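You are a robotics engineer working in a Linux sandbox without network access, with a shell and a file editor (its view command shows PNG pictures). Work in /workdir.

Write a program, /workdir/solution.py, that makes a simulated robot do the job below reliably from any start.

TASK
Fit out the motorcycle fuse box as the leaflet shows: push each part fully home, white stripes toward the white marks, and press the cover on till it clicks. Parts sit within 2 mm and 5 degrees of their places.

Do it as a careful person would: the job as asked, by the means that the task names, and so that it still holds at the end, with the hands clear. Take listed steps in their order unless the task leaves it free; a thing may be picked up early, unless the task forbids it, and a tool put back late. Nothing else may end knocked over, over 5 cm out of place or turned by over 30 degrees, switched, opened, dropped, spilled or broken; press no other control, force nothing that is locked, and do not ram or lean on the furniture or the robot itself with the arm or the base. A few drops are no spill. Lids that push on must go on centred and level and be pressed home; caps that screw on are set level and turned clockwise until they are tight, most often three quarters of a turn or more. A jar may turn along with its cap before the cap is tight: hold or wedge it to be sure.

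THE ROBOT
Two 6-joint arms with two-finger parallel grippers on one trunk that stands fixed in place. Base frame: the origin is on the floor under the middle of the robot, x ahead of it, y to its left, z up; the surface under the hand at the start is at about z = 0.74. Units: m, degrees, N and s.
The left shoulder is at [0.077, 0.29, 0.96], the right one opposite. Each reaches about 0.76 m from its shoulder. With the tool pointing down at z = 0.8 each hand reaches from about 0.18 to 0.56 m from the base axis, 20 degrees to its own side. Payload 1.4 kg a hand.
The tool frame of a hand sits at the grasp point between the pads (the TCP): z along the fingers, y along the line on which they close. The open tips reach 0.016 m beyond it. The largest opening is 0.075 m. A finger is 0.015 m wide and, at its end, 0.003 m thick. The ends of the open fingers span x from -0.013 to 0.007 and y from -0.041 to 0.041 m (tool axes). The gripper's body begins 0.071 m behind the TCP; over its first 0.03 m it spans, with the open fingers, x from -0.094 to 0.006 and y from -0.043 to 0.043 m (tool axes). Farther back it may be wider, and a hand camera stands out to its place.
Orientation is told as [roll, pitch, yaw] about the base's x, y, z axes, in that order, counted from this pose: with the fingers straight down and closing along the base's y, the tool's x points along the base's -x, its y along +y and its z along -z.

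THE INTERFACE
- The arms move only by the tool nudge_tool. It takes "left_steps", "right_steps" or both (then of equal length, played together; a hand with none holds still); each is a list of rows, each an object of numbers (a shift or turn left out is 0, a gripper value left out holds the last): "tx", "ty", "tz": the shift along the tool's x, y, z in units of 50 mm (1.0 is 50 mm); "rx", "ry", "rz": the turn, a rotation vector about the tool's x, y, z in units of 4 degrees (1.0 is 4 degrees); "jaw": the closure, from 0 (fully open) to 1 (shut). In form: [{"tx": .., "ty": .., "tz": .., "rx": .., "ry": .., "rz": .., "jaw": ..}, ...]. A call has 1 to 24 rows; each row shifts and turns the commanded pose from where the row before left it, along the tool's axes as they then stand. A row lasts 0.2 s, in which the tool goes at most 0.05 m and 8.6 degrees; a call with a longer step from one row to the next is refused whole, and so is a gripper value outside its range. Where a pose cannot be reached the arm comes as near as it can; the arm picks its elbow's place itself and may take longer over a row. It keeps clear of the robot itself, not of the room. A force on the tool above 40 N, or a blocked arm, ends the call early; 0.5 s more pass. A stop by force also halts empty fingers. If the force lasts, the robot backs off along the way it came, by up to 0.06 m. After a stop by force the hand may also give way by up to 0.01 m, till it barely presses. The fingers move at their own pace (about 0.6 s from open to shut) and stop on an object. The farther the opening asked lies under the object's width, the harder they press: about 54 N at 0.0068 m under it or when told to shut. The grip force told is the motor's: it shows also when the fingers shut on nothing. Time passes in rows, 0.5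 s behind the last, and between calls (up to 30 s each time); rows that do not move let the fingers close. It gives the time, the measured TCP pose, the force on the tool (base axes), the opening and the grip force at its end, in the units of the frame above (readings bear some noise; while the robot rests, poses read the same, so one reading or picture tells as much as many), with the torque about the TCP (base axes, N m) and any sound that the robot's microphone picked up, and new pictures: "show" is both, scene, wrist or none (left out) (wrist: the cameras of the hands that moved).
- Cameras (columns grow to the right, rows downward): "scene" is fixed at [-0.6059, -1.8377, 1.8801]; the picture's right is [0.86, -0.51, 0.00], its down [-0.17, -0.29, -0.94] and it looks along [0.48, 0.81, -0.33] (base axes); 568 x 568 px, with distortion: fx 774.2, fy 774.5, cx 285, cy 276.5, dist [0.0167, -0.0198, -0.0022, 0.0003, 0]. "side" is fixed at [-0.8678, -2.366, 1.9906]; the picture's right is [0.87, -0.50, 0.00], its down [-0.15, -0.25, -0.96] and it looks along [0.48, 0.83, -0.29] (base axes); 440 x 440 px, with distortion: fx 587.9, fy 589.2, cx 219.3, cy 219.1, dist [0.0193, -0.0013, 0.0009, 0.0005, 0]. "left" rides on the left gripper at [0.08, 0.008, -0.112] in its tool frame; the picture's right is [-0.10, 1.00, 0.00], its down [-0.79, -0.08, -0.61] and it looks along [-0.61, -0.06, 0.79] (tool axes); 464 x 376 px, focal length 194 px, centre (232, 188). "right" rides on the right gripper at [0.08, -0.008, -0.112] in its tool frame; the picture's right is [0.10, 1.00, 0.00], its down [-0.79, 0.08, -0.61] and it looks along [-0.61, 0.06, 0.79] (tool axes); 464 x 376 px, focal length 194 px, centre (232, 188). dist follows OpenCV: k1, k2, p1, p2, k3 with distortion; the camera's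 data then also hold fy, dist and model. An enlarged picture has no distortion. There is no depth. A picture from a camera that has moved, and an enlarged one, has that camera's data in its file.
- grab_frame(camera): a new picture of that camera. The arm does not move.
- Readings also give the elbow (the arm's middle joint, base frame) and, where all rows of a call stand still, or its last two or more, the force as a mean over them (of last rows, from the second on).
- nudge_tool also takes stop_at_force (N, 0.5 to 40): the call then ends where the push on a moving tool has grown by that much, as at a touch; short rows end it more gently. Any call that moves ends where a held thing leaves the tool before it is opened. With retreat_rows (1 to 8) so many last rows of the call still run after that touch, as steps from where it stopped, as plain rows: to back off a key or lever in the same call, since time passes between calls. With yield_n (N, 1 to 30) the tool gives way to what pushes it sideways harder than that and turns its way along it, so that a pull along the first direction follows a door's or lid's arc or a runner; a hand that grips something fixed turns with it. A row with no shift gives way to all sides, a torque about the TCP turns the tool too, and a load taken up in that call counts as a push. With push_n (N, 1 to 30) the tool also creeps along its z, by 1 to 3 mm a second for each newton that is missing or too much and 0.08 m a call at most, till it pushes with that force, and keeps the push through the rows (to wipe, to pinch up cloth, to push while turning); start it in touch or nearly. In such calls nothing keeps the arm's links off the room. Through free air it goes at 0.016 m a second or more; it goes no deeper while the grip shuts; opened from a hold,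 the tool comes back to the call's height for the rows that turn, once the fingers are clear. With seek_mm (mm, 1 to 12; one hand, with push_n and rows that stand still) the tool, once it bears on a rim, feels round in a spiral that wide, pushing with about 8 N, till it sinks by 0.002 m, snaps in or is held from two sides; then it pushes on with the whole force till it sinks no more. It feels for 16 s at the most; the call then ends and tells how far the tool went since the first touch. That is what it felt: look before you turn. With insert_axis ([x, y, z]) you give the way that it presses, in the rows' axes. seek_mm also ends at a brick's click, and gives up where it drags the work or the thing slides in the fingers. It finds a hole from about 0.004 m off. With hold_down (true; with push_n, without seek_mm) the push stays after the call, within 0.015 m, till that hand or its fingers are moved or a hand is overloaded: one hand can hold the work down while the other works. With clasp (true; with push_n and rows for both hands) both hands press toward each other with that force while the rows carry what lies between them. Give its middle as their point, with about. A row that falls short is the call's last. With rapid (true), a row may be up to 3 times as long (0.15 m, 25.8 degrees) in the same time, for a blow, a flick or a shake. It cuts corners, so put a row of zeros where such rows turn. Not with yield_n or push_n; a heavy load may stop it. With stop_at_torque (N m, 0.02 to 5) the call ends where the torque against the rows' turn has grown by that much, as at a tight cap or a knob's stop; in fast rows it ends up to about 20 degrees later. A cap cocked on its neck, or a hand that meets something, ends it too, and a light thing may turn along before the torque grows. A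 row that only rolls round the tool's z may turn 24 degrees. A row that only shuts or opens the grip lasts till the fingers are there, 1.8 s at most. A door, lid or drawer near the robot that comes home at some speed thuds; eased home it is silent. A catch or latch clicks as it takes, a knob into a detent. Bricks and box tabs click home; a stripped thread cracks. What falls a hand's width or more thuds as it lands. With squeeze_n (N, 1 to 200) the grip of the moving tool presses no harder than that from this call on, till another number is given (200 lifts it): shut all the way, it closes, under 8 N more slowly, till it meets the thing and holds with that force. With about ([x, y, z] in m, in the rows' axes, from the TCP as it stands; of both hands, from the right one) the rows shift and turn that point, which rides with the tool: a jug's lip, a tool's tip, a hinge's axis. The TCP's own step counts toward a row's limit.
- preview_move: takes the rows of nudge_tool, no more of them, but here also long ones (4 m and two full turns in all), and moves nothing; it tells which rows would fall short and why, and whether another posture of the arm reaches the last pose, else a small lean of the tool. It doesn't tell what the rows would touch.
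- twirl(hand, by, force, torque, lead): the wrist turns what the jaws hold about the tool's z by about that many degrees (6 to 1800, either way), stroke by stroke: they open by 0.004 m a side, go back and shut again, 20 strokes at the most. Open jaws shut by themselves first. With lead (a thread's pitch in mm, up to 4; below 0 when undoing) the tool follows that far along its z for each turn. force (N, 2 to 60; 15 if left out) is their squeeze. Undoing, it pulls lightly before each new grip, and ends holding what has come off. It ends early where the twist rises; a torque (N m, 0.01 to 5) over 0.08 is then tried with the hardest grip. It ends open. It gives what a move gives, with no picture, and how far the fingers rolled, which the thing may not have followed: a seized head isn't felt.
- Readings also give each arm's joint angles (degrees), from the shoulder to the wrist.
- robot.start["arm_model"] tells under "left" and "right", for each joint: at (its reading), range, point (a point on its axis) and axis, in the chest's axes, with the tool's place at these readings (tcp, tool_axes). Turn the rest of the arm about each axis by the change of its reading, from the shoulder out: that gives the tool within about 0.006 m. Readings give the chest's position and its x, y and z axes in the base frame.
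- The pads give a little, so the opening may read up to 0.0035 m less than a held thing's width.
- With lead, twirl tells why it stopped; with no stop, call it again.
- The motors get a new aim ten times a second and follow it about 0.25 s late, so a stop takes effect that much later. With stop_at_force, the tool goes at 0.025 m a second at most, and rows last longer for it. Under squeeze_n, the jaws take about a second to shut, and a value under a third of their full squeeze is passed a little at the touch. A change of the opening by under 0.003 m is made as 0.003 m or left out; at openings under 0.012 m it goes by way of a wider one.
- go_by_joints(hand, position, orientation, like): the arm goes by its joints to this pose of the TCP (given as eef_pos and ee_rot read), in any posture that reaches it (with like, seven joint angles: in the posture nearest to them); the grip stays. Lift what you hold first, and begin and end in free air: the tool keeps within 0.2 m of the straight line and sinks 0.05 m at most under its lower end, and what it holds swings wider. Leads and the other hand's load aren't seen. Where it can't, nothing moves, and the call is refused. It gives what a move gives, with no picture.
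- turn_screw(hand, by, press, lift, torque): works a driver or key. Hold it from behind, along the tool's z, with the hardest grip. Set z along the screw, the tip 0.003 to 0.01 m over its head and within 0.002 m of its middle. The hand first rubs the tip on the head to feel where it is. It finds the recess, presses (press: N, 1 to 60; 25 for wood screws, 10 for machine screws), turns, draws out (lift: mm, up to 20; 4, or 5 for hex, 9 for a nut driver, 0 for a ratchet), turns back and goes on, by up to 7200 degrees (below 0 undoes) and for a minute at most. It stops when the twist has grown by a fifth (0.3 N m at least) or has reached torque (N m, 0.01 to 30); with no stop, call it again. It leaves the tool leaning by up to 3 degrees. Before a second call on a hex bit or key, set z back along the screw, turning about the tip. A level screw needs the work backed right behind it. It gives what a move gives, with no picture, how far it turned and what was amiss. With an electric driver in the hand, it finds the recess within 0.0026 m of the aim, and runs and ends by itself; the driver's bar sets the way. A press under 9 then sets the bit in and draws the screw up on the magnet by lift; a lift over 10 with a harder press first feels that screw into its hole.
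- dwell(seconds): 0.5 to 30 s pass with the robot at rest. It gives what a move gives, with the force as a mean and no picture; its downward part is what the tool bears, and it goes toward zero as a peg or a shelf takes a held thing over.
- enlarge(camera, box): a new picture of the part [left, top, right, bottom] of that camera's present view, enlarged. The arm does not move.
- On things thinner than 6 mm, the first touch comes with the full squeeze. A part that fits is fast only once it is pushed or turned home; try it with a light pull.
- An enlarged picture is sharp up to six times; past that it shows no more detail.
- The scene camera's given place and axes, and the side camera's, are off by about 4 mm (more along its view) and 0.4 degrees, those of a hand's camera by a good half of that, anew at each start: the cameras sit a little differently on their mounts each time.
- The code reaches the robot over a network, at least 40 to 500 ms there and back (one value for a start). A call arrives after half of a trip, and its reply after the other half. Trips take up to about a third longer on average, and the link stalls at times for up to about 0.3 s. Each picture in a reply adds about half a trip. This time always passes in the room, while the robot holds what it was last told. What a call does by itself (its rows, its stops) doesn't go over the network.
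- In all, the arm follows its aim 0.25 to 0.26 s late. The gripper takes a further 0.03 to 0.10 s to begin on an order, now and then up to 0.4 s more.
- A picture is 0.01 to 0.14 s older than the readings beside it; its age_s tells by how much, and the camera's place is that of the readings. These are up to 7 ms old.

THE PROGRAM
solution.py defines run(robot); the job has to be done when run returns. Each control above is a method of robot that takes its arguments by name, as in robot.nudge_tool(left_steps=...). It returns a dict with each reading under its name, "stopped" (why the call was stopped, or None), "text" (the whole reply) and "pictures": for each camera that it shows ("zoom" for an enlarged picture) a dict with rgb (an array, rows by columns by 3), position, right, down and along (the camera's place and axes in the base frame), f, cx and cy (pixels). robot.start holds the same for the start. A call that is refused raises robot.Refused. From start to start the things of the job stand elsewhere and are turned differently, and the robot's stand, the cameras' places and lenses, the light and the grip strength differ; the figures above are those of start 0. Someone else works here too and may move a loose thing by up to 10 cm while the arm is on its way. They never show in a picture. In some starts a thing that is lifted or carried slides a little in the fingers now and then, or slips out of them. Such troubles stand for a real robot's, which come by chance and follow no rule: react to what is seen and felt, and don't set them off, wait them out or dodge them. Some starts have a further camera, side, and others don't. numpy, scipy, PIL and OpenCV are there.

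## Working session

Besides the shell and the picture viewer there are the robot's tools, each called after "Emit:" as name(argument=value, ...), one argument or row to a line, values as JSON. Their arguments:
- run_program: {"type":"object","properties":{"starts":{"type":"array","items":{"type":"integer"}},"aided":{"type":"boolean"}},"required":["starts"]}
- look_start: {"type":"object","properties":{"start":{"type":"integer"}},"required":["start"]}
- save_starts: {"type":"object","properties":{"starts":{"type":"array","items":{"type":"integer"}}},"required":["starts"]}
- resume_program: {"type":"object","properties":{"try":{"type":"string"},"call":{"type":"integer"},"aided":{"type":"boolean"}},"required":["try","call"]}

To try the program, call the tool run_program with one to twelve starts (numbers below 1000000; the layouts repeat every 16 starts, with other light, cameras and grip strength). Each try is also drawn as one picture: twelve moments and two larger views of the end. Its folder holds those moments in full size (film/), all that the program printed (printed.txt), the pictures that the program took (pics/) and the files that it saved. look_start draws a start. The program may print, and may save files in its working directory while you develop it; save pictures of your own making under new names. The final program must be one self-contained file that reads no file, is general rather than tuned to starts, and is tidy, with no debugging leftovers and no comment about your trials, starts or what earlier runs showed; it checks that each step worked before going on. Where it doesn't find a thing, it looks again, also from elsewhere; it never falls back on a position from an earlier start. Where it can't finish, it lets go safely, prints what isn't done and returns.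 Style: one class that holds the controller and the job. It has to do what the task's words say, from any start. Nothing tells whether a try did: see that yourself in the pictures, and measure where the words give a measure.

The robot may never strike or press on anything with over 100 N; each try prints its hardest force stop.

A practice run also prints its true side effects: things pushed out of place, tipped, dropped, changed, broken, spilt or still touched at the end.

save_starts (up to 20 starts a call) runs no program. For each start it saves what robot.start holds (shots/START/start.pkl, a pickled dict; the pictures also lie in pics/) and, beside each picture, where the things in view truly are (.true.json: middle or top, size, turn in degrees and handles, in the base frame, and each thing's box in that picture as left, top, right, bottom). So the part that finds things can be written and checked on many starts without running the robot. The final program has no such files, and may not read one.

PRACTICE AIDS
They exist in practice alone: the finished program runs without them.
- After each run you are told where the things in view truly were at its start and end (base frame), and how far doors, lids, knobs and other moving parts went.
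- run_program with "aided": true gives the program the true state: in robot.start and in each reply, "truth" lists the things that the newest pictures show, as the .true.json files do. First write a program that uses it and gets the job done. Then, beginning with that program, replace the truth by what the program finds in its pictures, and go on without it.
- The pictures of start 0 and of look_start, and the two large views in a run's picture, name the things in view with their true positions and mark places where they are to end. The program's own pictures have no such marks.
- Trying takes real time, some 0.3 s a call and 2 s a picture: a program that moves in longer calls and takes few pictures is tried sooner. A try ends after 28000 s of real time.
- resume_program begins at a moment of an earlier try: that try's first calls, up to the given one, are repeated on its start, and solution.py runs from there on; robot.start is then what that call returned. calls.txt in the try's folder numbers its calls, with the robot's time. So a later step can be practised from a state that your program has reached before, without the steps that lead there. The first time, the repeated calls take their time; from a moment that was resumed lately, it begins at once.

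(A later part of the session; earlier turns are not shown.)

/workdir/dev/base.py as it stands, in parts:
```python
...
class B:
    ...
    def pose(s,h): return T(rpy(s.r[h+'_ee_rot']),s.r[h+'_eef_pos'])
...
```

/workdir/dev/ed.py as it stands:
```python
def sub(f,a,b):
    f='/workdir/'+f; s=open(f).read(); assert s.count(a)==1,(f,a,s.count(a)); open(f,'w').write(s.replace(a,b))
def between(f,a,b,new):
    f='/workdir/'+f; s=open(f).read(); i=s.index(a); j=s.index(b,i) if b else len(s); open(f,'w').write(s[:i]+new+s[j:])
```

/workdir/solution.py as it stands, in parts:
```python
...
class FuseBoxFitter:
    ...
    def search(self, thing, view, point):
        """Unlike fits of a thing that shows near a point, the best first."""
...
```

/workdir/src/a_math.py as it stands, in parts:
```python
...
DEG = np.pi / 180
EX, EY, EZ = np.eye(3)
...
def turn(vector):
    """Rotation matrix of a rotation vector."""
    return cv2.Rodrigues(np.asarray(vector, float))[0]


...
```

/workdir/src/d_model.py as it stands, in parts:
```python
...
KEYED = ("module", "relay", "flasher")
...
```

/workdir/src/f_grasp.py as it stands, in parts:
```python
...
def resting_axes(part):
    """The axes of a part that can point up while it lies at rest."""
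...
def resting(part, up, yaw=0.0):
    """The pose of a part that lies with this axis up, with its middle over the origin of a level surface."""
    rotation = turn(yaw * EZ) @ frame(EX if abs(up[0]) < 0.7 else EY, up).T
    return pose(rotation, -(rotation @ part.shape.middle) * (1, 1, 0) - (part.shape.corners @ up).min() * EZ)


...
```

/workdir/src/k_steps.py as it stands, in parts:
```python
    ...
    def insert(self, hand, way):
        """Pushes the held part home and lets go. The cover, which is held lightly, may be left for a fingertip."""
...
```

```bash
cd /workdir; cat src/k_steps.py; cat src/a_math.py | head -40
```

```text
    # ------------------------------------------------------------ handling parts

    def close_on(self, hand, part, hold, place):
        """Shuts the fingers on a part at this pose, which squares it up between them."""
        self.grip(hand, 0, squeeze_n=20 if hold.askew else SQUEEZE.get(part.kind, 200))
        width = self.opening(hand)
        if not (0.4 * hold.width if hold.askew else hold.width - 4.5 * MM) < width < hold.width + 2.5 * MM:
            self.grip(hand, hold.width + 8 * MM)
            raise Trouble("the fingers missed the part")
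        miss = twist_to(hold.pose, inverse(place) @ self.tool(hand))
        closing = hold.pose[:3, 1]
        miss = np.r_[miss[:3] - closing * (miss[:3] @ closing), closing * (miss[3:] @ closing)]
        hand.load, hand.grasp = part, inverse(nudged(hold.pose, miss))
        hand.width = width if hold.askew else hold.width

    def let_go(self, hand, opening):
        if hand.load:
            hand.load.pose, hand.load = self.place_of(hand.load), None
        self.grip(hand, opening)

    def lift(self, hand, height=RISE):
        self.line(hand, shifted(self.tool(hand), height * EZ))

    def lower(self, hand, height):
        """Takes the tool straight down to about this height, unless it comes to bear on something first."""
        for _ in range(3):
            drop = self.tool(hand)[2, 3] - height
            if (drop < 0.8 * MM or self.force(hand)[2] > 9
                    or self.line(hand, shifted(self.tool(hand), -drop * EZ), 0.002, stop_at_force=16)):
                return

    def come_down_on(self, part, pick):
        """Brings open fingers round a part on the table, by eye."""
        hand, hold = pick.hand, pick.hold
        self.park(self.other(hand))
        self.travel(hand, shifted(part.pose @ hold.pose, RISE * EZ), pick.opening)
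        part.pose = self.track(hand, part, part.pose, belief((3, 3, 1.5), (1.5, 1.5, 6)), 7 * MM)
        self.line(hand, shifted(part.pose @ hold.pose, NEAR * EZ), stop_at_force=20)
        part.pose = self.track(hand, part, part.pose, belief(1.2, (1, 1, 3)), 3 * MM)
        goal = part.pose @ hold.pose
        tips = apply(goal, self.gripper(hand).solids[0].points)[:, 2].min()
        on_table = tips < apply(part.pose, part.shape.corners)[:, 2].min() + 1.5 * MM
        self.settle(hand, shifted(goal, 10 * MM * EZ), (1, 1, 4))
        self.lower(hand, goal[2, 3] - 2 * MM * on_table)
        if not on_table:
            self.settle(hand, goal, (1.2, 1.2, 1.8), 3)
        if self.tool(hand)[2, 3] > goal[2, 3] + 4 * MM:
            raise Trouble("the fingers came down on something")

    def pick_up(self, part, pick):
        self.come_down_on(part, pick)
        self.close_on(pick.hand, part, pick.hold, part.pose)
        self.lift(pick.hand)

    def hand_over(self, giver, way):
        part, taker, take = giver.load, self.other(giver), way.take
        self.park(taker)
        self.travel(giver, way.meeting @ inverse(giver.grasp))
        self.check_grasp(giver)
        self.travel(taker, drawn_back(self.place_of(part) @ take.pose, RISE), take.width + 0.010)
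        if not self.allowed(taker, [self.links_for(taker, drawn_back(self.place_of(part) @ take.pose, -4 * MM))]):
            raise Trouble("the arms would meet")
        place = self.track(taker, part, self.place_of(part), belief(2, 2), 7 * MM)
        giver.grasp = inverse(self.tool(giver)) @ place
        self.line(taker, drawn_back(place @ take.pose, 0.018))
        place = self.track(taker, part, self.place_of(part), belief(1.2, 1.5), 3 * MM, sure=False)
        giver.grasp = inverse(self.tool(giver)) @ place
        self.settle(taker, drawn_back(place @ take.pose, 0.014), 1.3, 4)
        self.line(taker, place @ take.pose, 0.004, stop_at_force=18)
        for _ in range(2):
            self.settle(taker, self.place_of(part) @ take.pose, 1.0, 3)
            if (inverse(self.tool(taker)) @ self.place_of(part) @ take.pose)[2, 3] > 4 * MM:
                raise Trouble("the fingers came up against something")
        self.close_on(taker, part, take, self.place_of(part))
        giver.load = None
        self.grip(giver, giver.width + 8 * MM)
        self.line(giver, drawn_back(self.tool(giver), RISE))

    def lay_down(self, hand, place, opening):
        goal = place @ inverse(hand.grasp)
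        self.park(self.other(hand))
        self.travel(hand, shifted(goal, RISE * EZ))
        self.line(hand, shifted(goal, 8 * MM * EZ), stop_at_force=16)
        self.lower(hand, goal[2, 3] - MM)
        part = hand.load
        self.let_go(hand, opening)
        part.pose = place
        self.lift(hand)

    def snapped(self):
        """Whether something was heard to snap in, and not to come out again."""
        sounds = " ".join(self.heard)
        return max(sounds.rfind("snap"), sounds.rfind("click")) > sounds.rfind("pop")

    def push(self, hand, forces):
        """Pushes down harder and harder till something snaps home or the arm stops, then eases off."""
        try:
            for force in forces:
                if not self.snapped():
                    self.bear(hand, force)
        except Trouble:
            self.command(hand, [])
        for _ in range(4):
            if self.force(hand)[2] > 6:
                self.bear(hand, max(3, self.force(hand)[2] - 18))

    def aim_over(self, hand, goal, cameras):
        """Brings the held part to a pose over the box, by eye."""
        self.line(hand, goal @ inverse(hand.grasp))
        for _ in range(5):
            self.settle(hand, goal @ inverse(hand.grasp), (0.6, 0.5, 1.5))
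            miss = self.measure_over(hand, goal, cameras)
            if (np.abs(miss) < np.r_[0.9 * MM, 0.7 * MM, 3 * MM, np.full(3, 1.8 * DEG)]).all():
                return

    def enter(self, hand, seat, cameras):
        """Sets the held part into the mouth of its socket."""
        part, offset = hand.load, np.zeros(3)
        for _ in range(5):
            self.aim_over(hand, shifted(seat, offset + (part.length + 2.5 * MM) * EZ), cameras)
            self.lower(hand, self.tool(hand)[2, 3] + seat[2, 3] + 0.5 * part.length - self.place_of(part)[2, 3])
            miss = self.measure_over(hand, seat, cameras, 3 * MM)
            aside, sunk = np.linalg.norm(miss[:2]), part.length - miss[2]
            if aside < 1.9 * MM and (sunk > 1.6 * MM if part.kind == "cover" else sunk > 0.3 * MM or aside < MM):
                return
            offset = 0.5 * (offset - np.r_[miss[:2], 0].clip(-2 * MM, 2 * MM))
            self.lift(hand, 0.01)
        raise Trouble("it does not enter its socket")

    def insert(self, hand, way):
        """Pushes the held part home and lets go. The cover, which is held lightly, may be left for a fingertip."""
        part, watcher = hand.load, self.other(hand)
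        part.misses += 1
        self.park(watcher)
        self.travel(hand, shifted(way.seat, (part.length + 0.022) * EZ) @ inverse(hand.grasp))
        cameras = [hand] + [watcher] * self.watch(watcher, part, way.seat)
        self.measure_over(hand, way.seat, cameras)
        self.heard.clear()
        self.enter(hand, way.seat, cameras)
        pushing = hand.links - GIVE * (PUSHES[-2] * EZ @ self.slopes(hand))
        if not self.allowed(hand, [pushing]) and self.parked(watcher):
            cameras = [hand]
        self.push(hand, PUSHES[:3] if part.kind == "cover" else PUSHES)
        if not self.snapped():
            height = self.measure_over(hand, way.seat, cameras, 3 * MM)[2]
            if part.kind != "cover" or height > 3.8 * MM:
                raise Trouble("it does not go down")
        part.home, part.presses = self.snapped(), 0 if self.snapped() else 3
        self.let_go(hand, way.opening)
        part.pose = way.seat
        self.lift(hand)
        self.check_seat(part, way.seat, cameras)

    def check_seat(self, part, seat, cameras):
        """Looks how a part stands in its socket. One that has snapped in, but stands a little high, gets a press."""
        place = self.place_over_box(part, cameras, 6 * MM)
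        if place is None:
            return
        miss = twist_to(seat, place)
        if not part.home:
            part.pose, part.presses = place, part.presses if np.linalg.norm(miss[:2]) < 2.4 * MM else 0
        elif len(cameras) > 1 and (miss[2] > 1.5 * MM or np.linalg.norm(miss[3:5]) > 2.7 * DEG):
            part.pose, part.presses, part.home = place, 1, miss[2] < 4 * MM

    def touch_down(self, hand, part, touch):
        """Sets shut fingertips down on a part, by eye."""
        self.park(self.other(hand))
        touch = inverse(part.pose) @ touch
        self.travel(hand, shifted(part.pose @ touch, RISE * EZ), 0)
        part.pose = self.track(hand, part, part.pose, belief(2.5, 1.5), 6 * MM)
        self.line(hand, shifted(part.pose @ touch, 0.012 * EZ), stop_at_force=20)
        part.pose = self.track(hand, part, part.pose, belief(1.2, 1), 3 * MM, sure=False)
        self.settle(hand, shifted(part.pose @ touch, 5 * MM * EZ), (1.2, 1, 2.5))
        self.lower(hand, (part.pose @ touch)[2, 3] - 3 * MM)

    def nearest_seat(self, part):
        return min((self.box.pose @ seat for seat in seats_of(part)), key=lambda seat: apart(seat, part.pose)[1])

    def press(self, part):
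        """Presses a part that stands in its socket home with a fingertip."""
        part.presses -= 1
        seat, top = self.nearest_seat(part), np.array([0, 0, part.body[:, 2].max()])
        if part.kind == "cover":
            top[1] = (-0.05, 0.05, 0)[part.presses]
        touches = self.fingertip_poses(part, apply(part.pose, top))
        if not touches:
            raise Trouble("no fingertip gets to it")
        hand, touch = touches[0]
        self.heard.clear()
        self.touch_down(hand, part, touch)
        self.push(hand, PUSHES[:4] if part.home else PUSHES)
        part.home = part.home or self.snapped()
        if part.home:
            part.pose, part.presses = seat, 0
        self.lift(hand)
        self.check_seat(part, seat, [hand])

    def drag(self, part, plan):
        """Slides a part that is too far away to be picked up along the table, under a fingertip."""
        self.touch_down(plan.hand, part, plan.touch)
        goal = self.tool(plan.hand)[:3, 3] + plan.shift
        for share in (1 / 3, 1 / 2, 1):
            self.bear(plan.hand, 11)
            tool = self.tool(plan.hand)
            self.line(plan.hand, shifted(tool, share * (goal - tool[:3, 3]) * (1, 1, 0)), 0.004)
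        self.bear(plan.hand, 0)
        self.lift(plan.hand)
        part.pose = shifted(part.pose, plan.shift)
        self.forget(part)
import contextlib
import functools
import itertools
from types import SimpleNamespace as Record

import cv2
import numpy as np
from scipy.spatial import ConvexHull
from scipy.spatial.transform import Rotation

MM = 0.001
DEG = np.pi / 180
EX, EY, EZ = np.eye(3)


# ---------------------------------------------------------------- poses

def turn(vector):
    """Rotation matrix of a rotation vector."""
    return cv2.Rodrigues(np.asarray(vector, float))[0]


def turn_of(matrix):
    """Rotation vector of a rotation matrix or pose."""
    return Rotation.from_matrix(matrix[:3, :3]).as_rotvec()


def pose(rotation=None, position=None):
    out = np.eye(4)
    if rotation is not None:
        out[:3, :3] = rotation
    if position is not None:
        out[:3, 3] = position
    return out


def inverse(m):
    return pose(m[:3, :3].T, -m[:3, :3].T @ m[:3, 3])
```

```bash
cd /workdir; cat > /tmp/p.py <<'E'
import sys; sys.path.insert(0,'dev')
from ed import *
between('src/j_survey.py','        if at_rest:\n            yaws','        else:\n            rests = [(pose(rotation','''        if at_rest:
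            yaws = np.arange(0, 360, 10 if thing.kind == "flasher" else 15) * DEG
            ups = [EX, -EZ] if thing.kind == "flasher" else resting_axes(thing)
            ups += [EZ] * (thing.kind in ("diode", *KEYED))
            rests = [(resting(thing, up, yaw), level) for up in ups for yaw in yaws for level in levels
                     if thing.kind != "flasher" or up is EX or not yaw]
            rests += [(pose(turn(yaw * EZ)), level) for yaw in yaws for level in levels[1:] if thing.kind != "flasher" or not yaw]
''')
between('src/j_survey.py','        if at_rest:\n            yaws','        else:\n            rests = [(pose(rotation','''        if at_rest and thing.kind == "flasher":
            rests = [resting(thing, EX, yaw * DEG) for yaw in range(0, 360, 10)] + [resting(thing, EZ), resting(thing, -EZ)]
            rests = list(itertools.product(rests, levels)) + [(pose(), level) for level in levels[1:]]
        elif at_rest:
            yaws = np.arange(0, 360, 15) * DEG
            ups = resting_axes(thing) + [EZ] * (thing.kind in ("diode", *KEYED))
            rests = [(resting(thing, up, yaw), level) for up in ups for yaw in yaws for level in levels]
            rests += [(pose(turn(yaw * EZ)), level) for yaw in yaws for level in levels[1:]]
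''')
E
python /tmp/p.py; OMP_NUM_THREADS=1 python dev/t66.py | grep -c True; ./mk dev/dbg.py dev/e20.py; python -c "import solution" ; rm -f trace.txt replies.pkl
```

```text
21
```

Emit:
run_program(
  starts=[164,165,166,167,168,169,170,171,172,173,174,175],
)

```text
start 164: the program ran to its end; ended at 2445 s after 1632 calls; force stops 0; side effects: none; picture: runs/043_start164/film.png
truly, at the start (base frame, m): red blade fuse middle [0.37, 0.115, 0.742], turned 129.0 degrees; green blade fuse middle [0.472, -0.02, 0.742], turned -48.0 degrees; orange blade fuse middle [0.383, 0.0, 0.742], turned -147.0 degrees; yellow blade fuse middle [0.532, 0.103, 0.742], turned 157.0 degrees; black relay middle [0.425, -0.303, 0.754], turned 0.0 degrees; black relay middle [0.573, -0.207, 0.756], turned -90.0 degrees; black relay middle [0.464, -0.368, 0.754], turned 149.0 degrees; flasher can middle [0.706, 0.151, 0.755], turned -179.0 degrees; ignition module middle [0.674, -0.249, 0.759], turned -27.0 degrees; brown diode middle [0.456, 0.329, 0.746], turned 162.0 degrees; clear fuse cover middle [0.438, -0.148, 0.752], turned 68.0 degrees; fuse holder middle [0.585, 0.21, 0.748], turned -90.0 degrees; relay holder middle [0.595, -0.35, 0.748], turned -90.0 degrees
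truly, at the end (base frame, m): red blade fuse middle [0.56, -0.005, 0.777], turned -90.0 degrees; green blade fuse middle [0.56, -0.031, 0.777], turned -90.0 degrees; blue blade fuse middle [0.56, -0.057, 0.777], turned -90.0 degrees; orange blade fuse middle [0.56, -0.083, 0.777], turned 90.0 degrees; yellow blade fuse middle [0.56, -0.109, 0.777], turned -90.0 degrees; purple blade fuse middle [0.56, -0.135, 0.777], turned -90.0 degrees; black relay middle [0.612, -0.095, 0.783], turned -90.0 degrees; black relay middle [0.612, 0.005, 0.783], turned -90.0 degrees; black relay middle [0.612, -0.045, 0.782], turned -90.0 degrees; flasher can middle [0.612, -0.145, 0.786], turned -90.0 degrees; ignition module middle [0.664, -0.03, 0.791], turned -91.0 degrees; brown diode middle [0.664, -0.12, 0.779], turned -90.0 degrees; clear fuse cover middle [0.56, -0.07, 0.779], turned 90.0 degrees; relay holder middle [0.595, -0.35, 0.748], turned -90.0 degrees; fuse holder middle [0.585, 0.21, 0.748], turned -90.0 degrees
ignition module: the fingers missed the part
ignition module: the fingers missed the part
red fuse: the part is not where it was
cover: stopped in row 7 (right hand): the held thing left the tool; the comma
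All parts are home and the cover is on.

start 165: the program ran to its end; ended at 2211 s after 1426 calls; force stops 1, the hardest at 40 N; side effects: none; picture: runs/043_start165/film.png
truly, at the start (base frame, m): red blade fuse middle [0.648, 0.074, 0.742], turned 139.0 degrees; green blade fuse middle [0.423, -0.144, 0.742], turned 58.0 degrees; blue blade fuse middle [0.661, 0.141, 0.742], turned 106.0 degrees; orange blade fuse middle [0.364, -0.112, 0.742], turned -145.0 degrees; yellow blade fuse middle [0.485, -0.014, 0.742], turned -122.0 degrees; purple blade fuse middle [0.245, -0.032, 0.742], turned 147.0 degrees; black relay middle [0.401, -0.365, 0.754], turned 49.0 degrees; black relay middle [0.435, -0.429, 0.754], turned -84.0 degrees; black relay middle [0.375, -0.215, 0.754], turned 156.0 degrees; flasher can middle [0.496, 0.255, 0.755], turned 137.0 degrees; ignition module middle [0.314, -0.303, 0.752], turned -101.0 degrees; brown diode middle [0.543, 0.011, 0.746], turned -134.0 degrees; clear fuse cover middle [0.362, -0.015, 0.752], turned -4.0 degrees; relay holder middle [0.545, -0.45, 0.748], turned -90.0 degrees; fuse holder middle [0.535, 0.11, 0.748], turned -90.0 degrees
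truly, at the end (base frame, m): red blade fuse middle [0.51, -0.105, 0.777], turned -90.0 degrees; green blade fuse middle [0.51, -0.131, 0.777], turned -90.0 degrees; blue blade fuse middle [0.51, -0.157, 0.777], turned -90.0 degrees; orange blade fuse middle [0.51, -0.183, 0.777], turned -90.0 degrees; yellow blade fuse middle [0.51, -0.209, 0.777], turned -90.0 degrees; purple blade fuse middle [0.51, -0.235, 0.777], turned 90.0 degrees; black relay middle [0.562, -0.145, 0.782], turned -90.0 degrees; black relay middle [0.562, -0.195, 0.782], turned -90.0 degrees; black relay middle [0.562, -0.095, 0.782], turned -90.0 degrees; flasher can middle [0.562, -0.245, 0.786], turned -91.0 degrees; ignition module middle [0.614, -0.13, 0.791], turned -90.0 degrees; brown diode middle [0.614, -0.22, 0.779], turned -90.0 degrees; clear fuse cover middle [0.51, -0.17, 0.779], turned -90.0 degrees; relay holder middle [0.545, -0.45, 0.748], turned -90.0 degrees
blue fuse: the part is not where it was
orange fuse: the fingers came up against something
yellow fuse: it is out of reach
All parts are home and the cover is on.

start 166: the program ran to its end; ended at 2063 s after 1330 calls; force stops 0; side effects: none; picture: runs/043_start166/film.png
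truly, at the start (base frame, m): red blade fuse middle [0.368, 0.273, 0.742], turned 74.0 degrees; green blade fuse middle [0.418, 0.151, 0.742], turned -67.0 degrees; blue blade fuse middle [0.417, 0.037, 0.742], turned 89.0 degrees; orange blade fuse middle [0.656, 0.168, 0.742], turned 66.0 degrees; yellow blade fuse middle [0.487, 0.313, 0.742], turned 163.0 degrees; purple blade fuse middle [0.641, 0.1, 0.742], turned 51.0 degrees; black relay middle [0.372, -0.279, 0.754], turned -150.0 degrees; black relay middle [0.727, -0.275, 0.754], turned -38.0 degrees; black relay middle [0.493, -0.234, 0.754], turned -65.0 degrees; flasher can middle [0.695, 0.07, 0.755], turned 86.0 degrees; ignition module middle [0.541, -0.215, 0.754], turned 112.0 degrees; brown diode middle [0.527, 0.098, 0.746], turned -169.0 degrees; clear fuse cover middle [0.322, -0.076, 0.752], turned 43.0 degrees; fuse holder middle [0.535, 0.21, 0.748], turned -90.0 degrees; relay holder middle [0.545, -0.35, 0.748], turned -90.0 degrees
truly, at the end (base frame, m): red blade fuse middle [0.51, -0.005, 0.777], turned -90.0 degrees; green blade fuse middle [0.51, -0.031, 0.777], turned 90.0 degrees; blue blade fuse middle [0.51, -0.057, 0.777], turned 90.0 degrees; orange blade fuse middle [0.51, -0.083, 0.777], turned -90.0 degrees; yellow blade fuse middle [0.51, -0.109, 0.777], turned -90.0 degrees; purple blade fuse middle [0.51, -0.135, 0.777], turned 90.0 degrees; black relay middle [0.562, -0.095, 0.783], turned -90.0 degrees; black relay middle [0.562, -0.045, 0.782], turned -90.0 degrees; black relay middle [0.562, 0.005, 0.782], turned -90.0 degrees; flasher can middle [0.562, -0.145, 0.786], turned -89.0 degrees; ignition module middle [0.614, -0.031, 0.791], turned -90.0 degrees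; brown diode middle [0.614, -0.12, 0.779], turned -90.0 degrees; clear fuse cover middle [0.51, -0.07, 0.779], turned -90.0 degrees; relay holder middle [0.545, -0.35, 0.748], turned -90.0 degrees; fuse holder middle [0.535, 0.21, 0.748], turned -90.0 degrees
orange fuse: the part is not where it was
orange fuse: the fingers missed the part
All parts are home and the cover is on.

start 167: the program ran to its end; ended at 2081 s after 1319 calls; force stops 0; side effects: none; picture: runs/043_start167/film.png
truly, at the start (base frame, m): red blade fuse middle [0.551, 0.095, 0.742], turned -38.0 degrees; green blade fuse middle [0.623, 0.106, 0.742], turned -33.0 degrees; blue blade fuse middle [0.485, 0.319, 0.742], turned -52.0 degrees; orange blade fuse middle [0.36, 0.194, 0.742], turned 46.0 degrees; yellow blade fuse middle [0.518, 0.133, 0.742], turned 118.0 degrees; purple blade fuse middle [0.691, 0.062, 0.742], turned 97.0 degrees; black relay middle [0.329, -0.209, 0.754], turned 33.0 degrees; black relay middle [0.682, -0.103, 0.754], turned 122.0 degrees; black relay middle [0.69, -0.3, 0.754], turned -45.0 degrees; flasher can middle [0.302, 0.261, 0.755], turned -141.0 degrees; ignition module middle [0.38, -0.353, 0.752], turned -168.0 degrees; brown diode middle [0.484, 0.078, 0.746], turned 55.0 degrees; clear fuse cover middle [0.382, -0.046, 0.752], turned 108.0 degrees; fuse holder middle [0.535, 0.21, 0.748], turned -90.0 degrees; relay holder middle [0.545, -0.35, 0.748], turned -90.0 degrees
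truly, at the end (base frame, m): red blade fuse middle [0.51, -0.005, 0.777], turned 90.0 degrees; green blade fuse middle [0.51, -0.031, 0.777], turned 90.0 degrees; blue blade fuse middle [0.51, -0.057, 0.777], turned 90.0 degrees; orange blade fuse middle [0.51, -0.083, 0.777], turned -90.0 degrees; yellow blade fuse middle [0.51, -0.109, 0.777], turned -90.0 degrees; purple blade fuse middle [0.51, -0.135, 0.777], turned 90.0 degrees; black relay middle [0.562, -0.045, 0.782], turned -90.0 degrees; black relay middle [0.562, 0.005, 0.782], turned -90.0 degrees; black relay middle [0.562, -0.095, 0.782], turned -90.0 degrees; flasher can middle [0.562, -0.145, 0.786], turned -89.0 degrees; ignition module middle [0.614, -0.03, 0.791], turned -90.0 degrees; brown diode middle [0.614, -0.12, 0.779], turned -91.0 degrees; clear fuse cover middle [0.51, -0.07, 0.779], turned -90.0 degrees; relay holder middle [0.545, -0.35, 0.748], turned -90.0 degrees; fuse holder middle [0.535, 0.21, 0.748], turned -90.0 degrees
lights relay: the part is not where it was
All parts are home and the cover is on.

start 168: the program ran to its end; ended at 1896 s after 1293 calls; force stops 1, the hardest at 40 N; side effects: none; picture: runs/043_start168/film.png
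truly, at the start (base frame, m): red blade fuse middle [0.409, 0.067, 0.742], turned -39.0 degrees; green blade fuse middle [0.417, 0.324, 0.742], turned 110.0 degrees; blue blade fuse middle [0.453, 0.121, 0.742], turned -90.0 degrees; orange blade fuse middle [0.415, 0.008, 0.742], turned -92.0 degrees; yellow blade fuse middle [0.411, 0.152, 0.742], turned 65.0 degrees; purple blade fuse middle [0.494, 0.072, 0.742], turned 108.0 degrees; black relay middle [0.57, -0.219, 0.754], turned 179.0 degrees; black relay middle [0.673, -0.324, 0.754], turned -57.0 degrees; black relay middle [0.297, -0.166, 0.754], turned 151.0 degrees; flasher can middle [0.353, 0.18, 0.755], turned -24.0 degrees; ignition module middle [0.445, -0.205, 0.754], turned -9.0 degrees; brown diode middle [0.686, -0.091, 0.746], turned -84.0 degrees; clear fuse cover middle [0.345, -0.086, 0.752], turned 174.0 degrees; relay holder middle [0.545, -0.35, 0.748], turned -90.0 degrees; fuse holder middle [0.535, 0.21, 0.748], turned -90.0 degrees
truly, at the end (base frame, m): red blade fuse middle [0.51, -0.005, 0.777], turned -90.0 degrees; green blade fuse middle [0.51, -0.031, 0.777], turned -90.0 degrees; blue blade fuse middle [0.51, -0.057, 0.777], turned 90.0 degrees; orange blade fuse middle [0.51, -0.083, 0.777], turned -90.0 degrees; yellow blade fuse middle [0.51, -0.109, 0.777], turned 90.0 degrees; purple blade fuse middle [0.51, -0.135, 0.777], turned 90.0 degrees; black relay middle [0.562, -0.095, 0.782], turned -90.0 degrees; black relay middle [0.562, 0.005, 0.782], turned -90.0 degrees; black relay middle [0.562, -0.045, 0.782], turned -90.0 degrees; flasher can middle [0.562, -0.145, 0.786], turned -90.0 degrees; ignition module middle [0.615, -0.03, 0.791], turned -90.0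 degrees; brown diode middle [0.614, -0.12, 0.779], turned -89.0 degrees; clear fuse cover middle [0.51, -0.07, 0.779], turned 90.0 degrees; relay holder middle [0.545, -0.35, 0.748], turned -90.0 degrees; fuse holder middle [0.535, 0.21, 0.748], turned -90.0 degrees
fan relay: stopped in row 4 (right hand): the held thing left the tool; the comma
yellow fuse: the fingers came up against something
purple fuse: the fingers came up against something
All parts are home and the cover is on.

start 169: the program ran to its end; ended at 1843 s after 1300 calls; force stops 0; side effects: none; picture: runs/043_start169/film.png
truly, at the start (base frame, m): red blade fuse middle [0.317, 0.035, 0.742], turned 125.0 degrees; green blade fuse middle [0.313, 0.206, 0.742], turned 102.0 degrees; blue blade fuse middle [0.595, 0.292, 0.742], turned 23.0 degrees; orange blade fuse middle [0.643, 0.189, 0.742], turned -121.0 degrees; yellow blade fuse middle [0.47, 0.372, 0.742], turned 176.0 degrees; purple blade fuse middle [0.426, 0.027, 0.742], turned 145.0 degrees; black relay middle [0.538, 0.073, 0.754], turned -95.0 degrees; black relay middle [0.565, -0.475, 0.754], turned -10.0 degrees; black relay middle [0.327, -0.295, 0.754], turned 143.0 degrees; flasher can middle [0.683, 0.32, 0.755], turned -33.0 degrees; ignition module middle [0.498, -0.276, 0.752], turned -67.0 degrees; brown diode middle [0.638, 0.102, 0.746], turned 100.0 degrees; clear fuse cover middle [0.352, -0.115, 0.752], turned -124.0 degrees; fuse holder middle [0.535, 0.21, 0.748], turned -90.0 degrees; relay holder middle [0.609, -0.335, 0.748], turned -94.0 degrees
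truly, at the end (base frame, m): red blade fuse middle [0.51, -0.005, 0.777], turned 90.0 degrees; green blade fuse middle [0.51, -0.031, 0.777], turned -90.0 degrees; blue blade fuse middle [0.51, -0.057, 0.777], turned 90.0 degrees; orange blade fuse middle [0.51, -0.083, 0.777], turned -90.0 degrees; yellow blade fuse middle [0.51, -0.109, 0.777], turned -90.0 degrees; purple blade fuse middle [0.51, -0.135, 0.777], turned -90.0 degrees; black relay middle [0.562, 0.005, 0.782], turned -91.0 degrees; black relay middle [0.562, -0.095, 0.782], turned -90.0 degrees; black relay middle [0.562, -0.046, 0.783], turned -91.0 degrees; flasher can middle [0.562, -0.145, 0.786], turned -90.0 degrees; ignition module middle [0.614, -0.031, 0.791], turned -91.0 degrees; brown diode middle [0.614, -0.12, 0.779], turned -90.0 degrees; clear fuse cover middle [0.51, -0.07, 0.779], turned 90.0 degrees; fuse holder middle [0.535, 0.21, 0.748], turned -90.0 degrees; relay holder middle [0.609, -0.335, 0.748], turned -94.0 degrees
blue fuse: the fingers came up against something
yellow fuse: the fingers came up against something
yellow fuse: the fingers came up against something
All parts are home and the cover is on.

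start 170: the program ran to its end; ended at 2464 s after 1383 calls; force stops 1, the hardest at 40 N; side effects: none; picture: runs/043_start170/film.png
truly, at the start (base frame, m): red blade fuse middle [0.358, 0.131, 0.742], turned -10.0 degrees; green blade fuse middle [0.463, 0.211, 0.742], turned -52.0 degrees; blue blade fuse middle [0.355, 0.077, 0.742], turned 153.0 degrees; orange blade fuse middle [0.57, 0.218, 0.742], turned -165.0 degrees; yellow blade fuse middle [0.562, 0.259, 0.742], turned -133.0 degrees; black relay middle [0.39, -0.327, 0.754], turned -41.0 degrees; black relay middle [0.665, -0.436, 0.754], turned 8.0 degrees; black relay middle [0.521, -0.332, 0.754], turned -158.0 degrees; flasher can middle [0.353, -0.056, 0.755], turned 30.0 degrees; ignition module middle [0.34, -0.507, 0.752], turned 102.0 degrees; clear fuse cover middle [0.324, -0.236, 0.752], turned -4.0 degrees; relay holder middle [0.545, -0.45, 0.748], turned -90.0 degrees
truly, at the end (base frame, m): red blade fuse middle [0.51, -0.105, 0.777], turned -90.0 degrees; green blade fuse middle [0.51, -0.131, 0.777], turned 90.0 degrees; blue blade fuse middle [0.51, -0.157, 0.777], turned -90.0 degrees; orange blade fuse middle [0.51, -0.183, 0.777], turned 90.0 degrees; yellow blade fuse middle [0.51, -0.209, 0.777], turned 90.0 degrees; purple blade fuse middle [0.51, -0.235, 0.777], turned 90.0 degrees; black relay middle [0.562, -0.195, 0.782], turned -90.0 degrees; black relay middle [0.562, -0.095, 0.782], turned -89.0 degrees; black relay middle [0.562, -0.145, 0.782], turned -90.0 degrees; flasher can middle [0.562, -0.245, 0.787], turned -90.0 degrees; ignition module middle [0.614, -0.13, 0.79], turned -90.0 degrees; brown diode middle [0.614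, -0.22, 0.779], turned 89.0 degrees; clear fuse cover middle [0.51, -0.17, 0.779], turned -90.0 degrees; relay holder middle [0.545, -0.45, 0.748], turned -90.0 degrees
All parts are home and the cover is on.

start 171: the program ran to its end; ended at 2272 s after 1377 calls; force stops 0; side effects: none; picture: runs/043_start171/film.png
truly, at the start (base frame, m): red blade fuse middle [0.443, 0.061, 0.742], turned -118.0 degrees; green blade fuse middle [0.344, 0.252, 0.742], turned -153.0 degrees; blue blade fuse middle [0.682, 0.123, 0.742], turned -58.0 degrees; orange blade fuse middle [0.676, 0.193, 0.742], turned 48.0 degrees; yellow blade fuse middle [0.617, 0.154, 0.742], turned 6.0 degrees; purple blade fuse middle [0.37, 0.051, 0.742], turned -153.0 degrees; black relay middle [0.459, -0.389, 0.754], turned 122.0 degrees; black relay middle [0.494, -0.184, 0.754], turned -164.0 degrees; black relay middle [0.525, -0.467, 0.754], turned 45.0 degrees; flasher can middle [0.512, 0.4, 0.755], turned 93.0 degrees; ignition module middle [0.409, -0.299, 0.752], turned -159.0 degrees; brown diode middle [0.688, -0.065, 0.746], turned 67.0 degrees; clear fuse cover middle [0.353, -0.089, 0.752], turned -98.0 degrees; fuse holder middle [0.535, 0.26, 0.748], turned -90.0 degrees; relay holder middle [0.545, -0.3, 0.748], turned -90.0 degrees
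truly, at the end (base frame, m): red blade fuse middle [0.51, 0.045, 0.777], turned 90.0 degrees; green blade fuse middle [0.51, 0.019, 0.777], turned -90.0 degrees; blue blade fuse middle [0.51, -0.007, 0.777], turned 90.0 degrees; orange blade fuse middle [0.51, -0.033, 0.777], turned -90.0 degrees; yellow blade fuse middle [0.51, -0.059, 0.777], turned 90.0 degrees; purple blade fuse middle [0.51, -0.085, 0.777], turned 90.0 degrees; black relay middle [0.562, 0.055, 0.782], turned -90.0 degrees; black relay middle [0.562, 0.005, 0.782], turned -91.0 degrees; black relay middle [0.562, -0.045, 0.783], turned -91.0 degrees; flasher can middle [0.562, -0.095, 0.786], turned -89.0 degrees; ignition module middle [0.614, 0.02, 0.79], turned -90.0 degrees; brown diode middle [0.614, -0.07, 0.779], turned -91.0 degrees; clear fuse cover middle [0.51, -0.02, 0.779], turned 90.0 degrees; relay holder middle [0.545, -0.3, 0.748], turned -90.0 degrees; fuse holder middle [0.535, 0.26, 0.748], turned -90.0 degrees
orange fuse: the part is not where it was
blue fuse: the fingers missed the part
All parts are home and the cover is on.

start 172: the program ran to its end; ended at 2414 s after 1458 calls; force stops 1, the hardest at 41 N; side effects: none; picture: runs/043_start172/film.png
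truly, at the start (base frame, m): red blade fuse middle [0.39, 0.21, 0.742], turned -137.0 degrees; green blade fuse middle [0.677, 0.136, 0.742], turned -23.0 degrees; blue blade fuse middle [0.423, 0.038, 0.742], turned 47.0 degrees; orange blade fuse middle [0.323, 0.273, 0.742], turned -141.0 degrees; yellow blade fuse middle [0.368, 0.004, 0.742], turned -89.0 degrees; purple blade fuse middle [0.651, 0.085, 0.742], turned 82.0 degrees; black relay middle [0.704, -0.309, 0.754], turned -179.0 degrees; black relay middle [0.404, -0.154, 0.754], turned -38.0 degrees; black relay middle [0.41, -0.289, 0.754], turned -155.0 degrees; flasher can middle [0.489, 0.051, 0.758], turned 77.0 degrees; ignition module middle [0.647, -0.481, 0.752], turned -46.0 degrees; brown diode middle [0.604, 0.079, 0.746], turned -138.0 degrees; clear fuse cover middle [0.314, -0.128, 0.752], turned 87.0 degrees; fuse holder middle [0.535, 0.21, 0.748], turned -90.0 degrees
truly, at the end (base frame, m): red blade fuse middle [0.51, -0.005, 0.777], turned 90.0 degrees; green blade fuse middle [0.51, -0.031, 0.777], turned 90.0 degrees; blue blade fuse middle [0.51, -0.057, 0.777], turned 90.0 degrees; orange blade fuse middle [0.51, -0.083, 0.777], turned 90.0 degrees; yellow blade fuse middle [0.51, -0.109, 0.777], turned 90.0 degrees; purple blade fuse middle [0.51, -0.135, 0.777], turned -90.0 degrees; black relay middle [0.562, -0.046, 0.783], turned -91.0 degrees; black relay middle [0.562, 0.005, 0.782], turned -90.0 degrees; black relay middle [0.561, -0.095, 0.783], turned -90.0 degrees; flasher can middle [0.562, -0.145, 0.786], turned -90.0 degrees; ignition module middle [0.614, -0.03, 0.79], turned -90.0 degrees; brown diode middle [0.614, -0.12, 0.779], turned -90.0 degrees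; clear fuse cover middle [0.51, -0.07, 0.779], turned 90.0 degrees; relay holder middle [0.545, -0.35, 0.748], turned -90.0 degrees; fuse holder middle [0.535, 0.21, 0.748], turned -90.0 degrees
start relay: stopped in row 4 (left hand): the held thing left the tool; the comman
flasher: the fingers missed the part
green fuse: it does not go down
All parts are home and the cover is on.

start 173: the program ran to its end; ended at 1890 s after 1202 calls; force stops 1, the hardest at 40 N; side effects: none; picture: runs/043_start173/film.png
truly, at the start (base frame, m): red blade fuse middle [0.355, 0.164, 0.742], turned 51.0 degrees; green blade fuse middle [0.357, 0.286, 0.742], turned -112.0 degrees; blue blade fuse middle [0.492, 0.196, 0.742], turned 143.0 degrees; orange blade fuse middle [0.333, 0.077, 0.742], turned 79.0 degrees; yellow blade fuse middle [0.41, 0.168, 0.742], turned 104.0 degrees; purple blade fuse middle [0.668, -0.038, 0.742], turned -161.0 degrees; black relay middle [0.385, -0.06, 0.754], turned -78.0 degrees; black relay middle [0.764, -0.064, 0.754], turned 29.0 degrees; black relay middle [0.479, -0.404, 0.754], turned -23.0 degrees; flasher can middle [0.585, 0.21, 0.755], turned -134.0 degrees; ignition module middle [0.616, -0.432, 0.752], turned 49.0 degrees; brown diode middle [0.412, 0.074, 0.746], turned 29.0 degrees; clear fuse cover middle [0.304, -0.169, 0.752], turned 70.0 degrees; fuse holder middle [0.535, 0.31, 0.748], turned -90.0 degrees; relay holder middle [0.545, -0.25, 0.748], turned -90.0 degrees
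truly, at the end (base frame, m): red blade fuse middle [0.51, 0.095, 0.777], turned 90.0 degrees; green blade fuse middle [0.51, 0.069, 0.777], turned 90.0 degrees; blue blade fuse middle [0.51, 0.043, 0.777], turned -90.0 degrees; orange blade fuse middle [0.51, 0.017, 0.777], turned -90.0 degrees; yellow blade fuse middle [0.51, -0.009, 0.777], turned -90.0 degrees; purple blade fuse middle [0.51, -0.035, 0.777], turned -90.0 degrees; black relay middle [0.562, 0.105, 0.782], turned -90.0 degrees; black relay middle [0.562, 0.005, 0.782], turned -91.0 degrees; black relay middle [0.562, 0.055, 0.782], turned -89.0 degrees; flasher can middle [0.562, -0.045, 0.786], turned -90.0 degrees; ignition module middle [0.614, 0.07, 0.791], turned -89.0 degrees; brown diode middle [0.614, -0.02, 0.779], turned -90.0 degrees; clear fuse cover middle [0.51, 0.03, 0.779], turned 90.0 degrees; fuse holder middle [0.535, 0.31, 0.748], turned -90.0 degrees; relay holder middle [0.545, -0.25, 0.748], turned -90.0 degrees
All parts are home and the cover is on.

start 174: the program ran to its end; ended at 2669 s after 1586 calls; force stops 1, the hardest at 42 N; side effects: none; picture: runs/043_start174/film.png
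truly, at the start (base frame, m): red blade fuse middle [0.66, 0.265, 0.742], turned 164.0 degrees; green blade fuse middle [0.447, 0.199, 0.742], turned -169.0 degrees; blue blade fuse middle [0.593, 0.183, 0.742], turned -72.0 degrees; orange blade fuse middle [0.366, 0.114, 0.742], turned 54.0 degrees; yellow blade fuse middle [0.4, 0.194, 0.742], turned 100.0 degrees; purple blade fuse middle [0.546, 0.184, 0.742], turned -149.0 degrees; black relay middle [0.67, -0.011, 0.754], turned -73.0 degrees; black relay middle [0.391, 0.005, 0.754], turned -10.0 degrees; black relay middle [0.66, -0.163, 0.754], turned 28.0 degrees; flasher can middle [0.327, 0.26, 0.755], turned 26.0 degrees; ignition module middle [0.451, -0.399, 0.752], turned 67.0 degrees; brown diode middle [0.404, 0.054, 0.746], turned -124.0 degrees; clear fuse cover middle [0.353, -0.228, 0.752], turned 81.0 degrees; fuse holder middle [0.535, 0.31, 0.748], turned -90.0 degrees; relay holder middle [0.545, -0.25, 0.748], turned -90.0 degrees
truly, at the end (base frame, m): red blade fuse middle [0.51, 0.095, 0.777], turned 90.0 degrees; green blade fuse middle [0.51, 0.069, 0.777], turned -90.0 degrees; blue blade fuse middle [0.51, 0.043, 0.777], turned 90.0 degrees; orange blade fuse middle [0.51, 0.017, 0.777], turned -90.0 degrees; yellow blade fuse middle [0.51, -0.009, 0.777], turned 90.0 degrees; purple blade fuse middle [0.51, -0.035, 0.777], turned 90.0 degrees; black relay middle [0.562, 0.005, 0.782], turned -90.0 degrees; black relay middle [0.562, 0.105, 0.782], turned -90.0 degrees; black relay middle [0.562, 0.055, 0.782], turned -90.0 degrees; flasher can middle [0.562, -0.045, 0.786], turned -90.0 degrees; ignition module middle [0.614, 0.07, 0.79], turned -90.0 degrees; brown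 diode middle [0.614, -0.02, 0.779], turned -91.0 degrees; clear fuse cover middle [0.51, 0.03, 0.779], turned 90.0 degrees; fuse holder middle [0.535, 0.31, 0.748], turned -90.0 degrees; relay holder middle [0.545, -0.25, 0.748], turned -90.0 degrees
green fuse: it does not go down
yellow fuse: the fingers came up against something
yellow fuse: the fingers came up against something
cover: it does not go down
All parts are home and the cover is on.

start 175: the program ran to its end; ended at 1903 s after 1323 calls; force stops 0; side effects: none; picture: runs/043_start175/film.png
truly, at the start (base frame, m): red blade fuse middle [0.479, 0.109, 0.742], turned 77.0 degrees; green blade fuse middle [0.549, 0.401, 0.742], turned -120.0 degrees; blue blade fuse middle [0.695, 0.181, 0.742], turned 138.0 degrees; orange blade fuse middle [0.628, 0.15, 0.742], turned -136.0 degrees; yellow blade fuse middle [0.471, 0.26, 0.742], turned 7.0 degrees; purple blade fuse middle [0.482, 0.067, 0.742], turned 11.0 degrees; black relay middle [0.435, -0.116, 0.754], turned 176.0 degrees; black relay middle [0.743, -0.382, 0.754], turned -160.0 degrees; black relay middle [0.756, -0.317, 0.754], turned 168.0 degrees; flasher can middle [0.361, 0.144, 0.755], turned -162.0 degrees; ignition module middle [0.715, -0.227, 0.752], turned 8.0 degrees; brown diode middle [0.336, 0.265, 0.746], turned 13.0 degrees; clear fuse cover middle [0.385, -0.014, 0.752], turned 24.0 degrees; relay holder middle [0.595, -0.3, 0.748], turned -90.0 degrees
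truly, at the end (base frame, m): red blade fuse middle [0.56, 0.045, 0.777], turned -90.0 degrees; green blade fuse middle [0.56, 0.019, 0.777], turned -90.0 degrees; blue blade fuse middle [0.56, -0.007, 0.777], turned 90.0 degrees; orange blade fuse middle [0.56, -0.033, 0.777], turned 90.0 degrees; yellow blade fuse middle [0.56, -0.059, 0.777], turned -90.0 degrees; purple blade fuse middle [0.56, -0.085, 0.777], turned -90.0 degrees; black relay middle [0.612, 0.055, 0.782], turned -90.0 degrees; black relay middle [0.612, 0.005, 0.783], turned -90.0 degrees; black relay middle [0.612, -0.045, 0.782], turned -90.0 degrees; flasher can middle [0.612, -0.095, 0.786], turned -90.0 degrees; ignition module middle [0.664, 0.02, 0.791], turned -89.0 degrees; brown diode middle [0.664, -0.07, 0.779], turned -91.0 degrees; clear fuse cover middle [0.56, -0.02, 0.779], turned -90.0 degrees; relay holder middle [0.595, -0.3, 0.748], turned -90.0 degrees; fuse holder middle [0.585, 0.26, 0.748], turned -90.0 degrees
blue fuse: the fingers missed the part
All parts are home and the cover is on.
```

View /workdir/runs/043_start172/film.png

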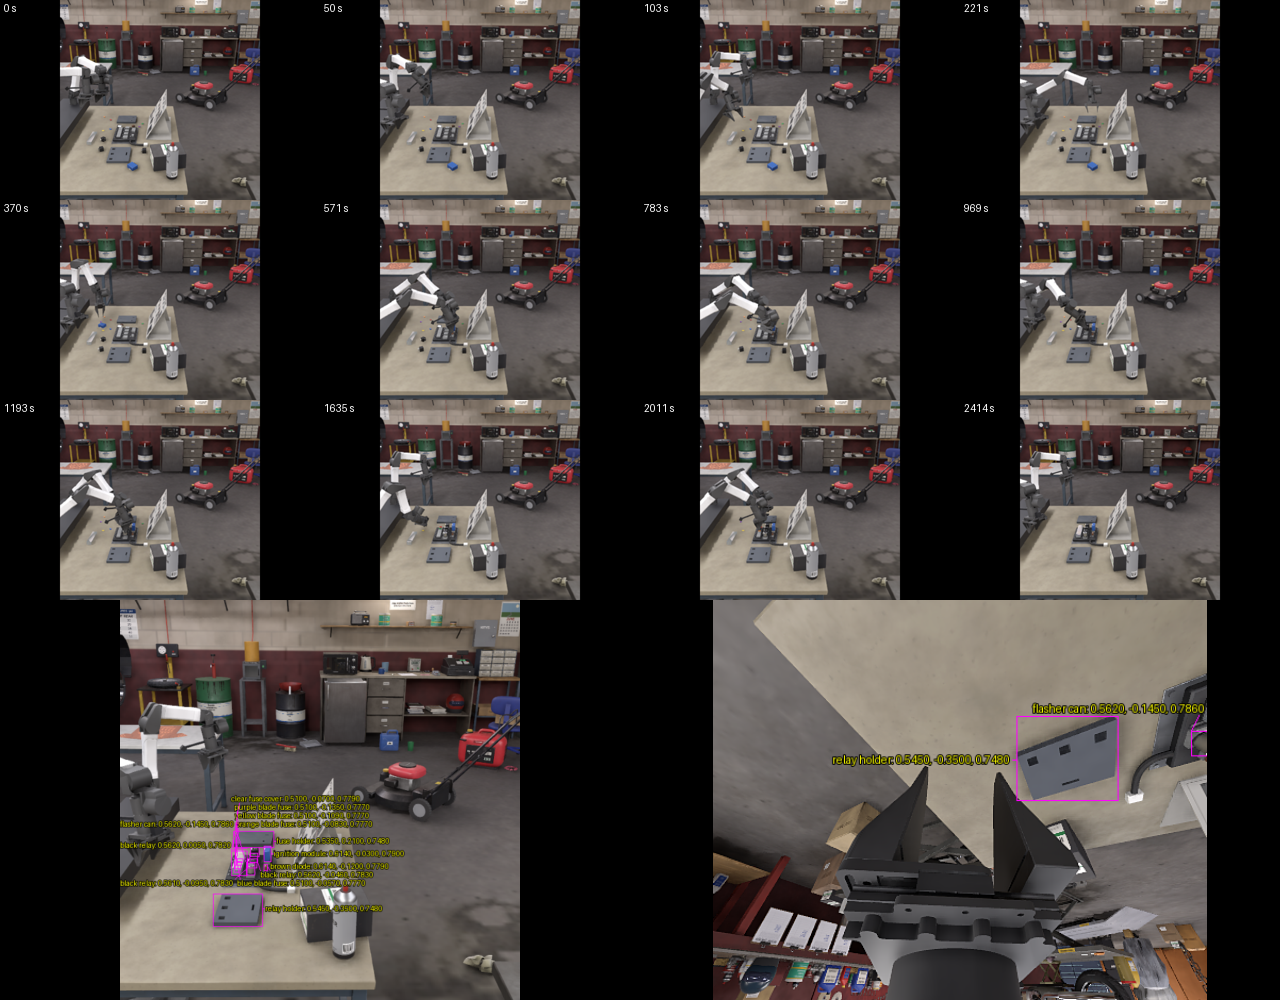

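```bash
cd /workdir; cp -r src dev/src_043; ./mk; wc solution.py; python -m pyflakes solution.py 2>&1 | head; awk 'length>130 {print FILENAME": "FNR": "length}' src/*.py; python - <<'E'
import ast,re,collections
s=open('/workdir/solution.py').read(); t=ast.parse(s)
names=[n.name for n in ast.walk(t) if isinstance(n,(ast.FunctionDef,ast.ClassDef))]
names+=[x.id for n in t.body if isinstance(n,ast.Assign) for tg in n.targets for x in ast.walk(tg) if isinstance(x,ast.Name)]
w=collections.Counter(re.findall(r'\w+',s))
print('unused',[n for n in names if w[n]<2])
kw={k.arg for n in ast.walk(t) if isinstance(n,ast.Call) and getattr(n.func,'id','')=='Record' for k in n.keywords}
print('unread fields',[k for k in kw if not re.search(r'\.%s\b'%k,s)])
for f in ast.walk(t):
    if isinstance(f,ast.FunctionDef):
        st={n.id for n in ast.walk(f) if isinstance(n,ast.Name) and isinstance(n.ctx,ast.Store)}|{a.arg for a in f.args.args}
        ld={n.id for n in ast.walk(f) if isinstance(n,ast.Name) and isinstance(n.ctx,ast.Load)}
        u=st-ld-{'_','self'}
        if u: print(f.name,u)
print(re.findall(r'print\(.*',s)); print([l for l in s.split('\n') if re.search(r'open\(|pickle|truth|start \d|trial|debug',l)])
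E
grep -n "#" solution.py | grep -v -- "-----" | cut -c1-170
```

```text
  2246  14891 122551 solution.py
python3.13: No module named pyflakes
src/j_survey.py: 151: 133
unused ['run', '__init__']
unread fields ['owners']
['print(f"{part.name if part else step.__name__}: {str(trouble)[:70]}")', 'print("Not done: " + ", ".join(missing) if missing else "All parts are home and the cover is on.")']
[]
88:SLACK = np.array([0.16, 0.35, 0.12, 0.58, 0.56, 0.54]) * DEG        # how far a link trails its command
89:GIVE = np.array([0.28, 0.2, 0.2, 1.5, 4.5, 3.0]) * DEG              # how far a link yields to 1 N m
90:PLAY = np.array([0.13, 0.08, 0.02, 0.05, 0.05, 0.05]) * DEG         # how far a link trails its motor
92:# How large an arm's errors may be: the shift and turn of its base, its joints' zeros, the shift and turn of its tool.
248:#
249:# The box's frame lies on the table, with the fuse strip along y and the white marks toward -x.
250:# A part's frame lies in the middle of its underside and has the box's axes when the part sits home.
259:# The colour steps, inside minus outside, that the outline of each paint may make. Others may step any way.
267:# Blades as (x, y, whether the blade's width runs along x).
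274:# The leaflet's order: name, kind, paint, and the middle of the socket.
342:# The back right corner of the bench, from the box. Tall things stand there, so the hands stay out of it.
368:CLOSING_IN = (8, 6, 4, 3, 2, 2)     # how many pixels away edges are sought, round by round
369:FEW_EDGES = 25                      # a shape with no more outline points than this is as good as hidden
370:# The rolls about its axis, in degrees, that leave a part's body as it was, and the evidence needed to tell them.
428:    # An outline shows only where the ray just outside it is free and meets no like-painted piece behind.
594:# Each paint's colour as a multiple of the table's.
598:# The paints without colour differ by their brightness, as a multiple of the table's.
662:PAD = np.array([(7, 15), (-4, 15), (-16.5, 0), (-25, -13), (7, -13)]) * MM      # a finger's inner face: tool x, z
665:HAND_MARGINS = np.array([0, 0, 1, 1, 2.5, 2.5, 4, 5, 5, 5]) * MM                # for each solid of a gripper
666:RISE, NEAR = 0.04, 0.016                                                        # heights of the looks on an approach
667:HANDING, UNPLANNED = 0.8, 12.0                                                  # costs of steps in a plan
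668:LEAST_SUPPORT = {"can": 0.52, "slate": 0.8}                                      # of a fit, for a thing to count as found
669:SQUEEZE = {"cover": 18}                                                         # N; other parts take the full squeeze
670:PUSHES = (14, 18, 22, 26, 30, 34, 38, 48)                                       # N, step by step
1569:        # Grey paint cannot be told from the box's, so a part that overlaps the box counts by what sticks out.
1800:                # Depth is seen badly, and from the hand that holds it the cover's end is much like the box's rim.
```

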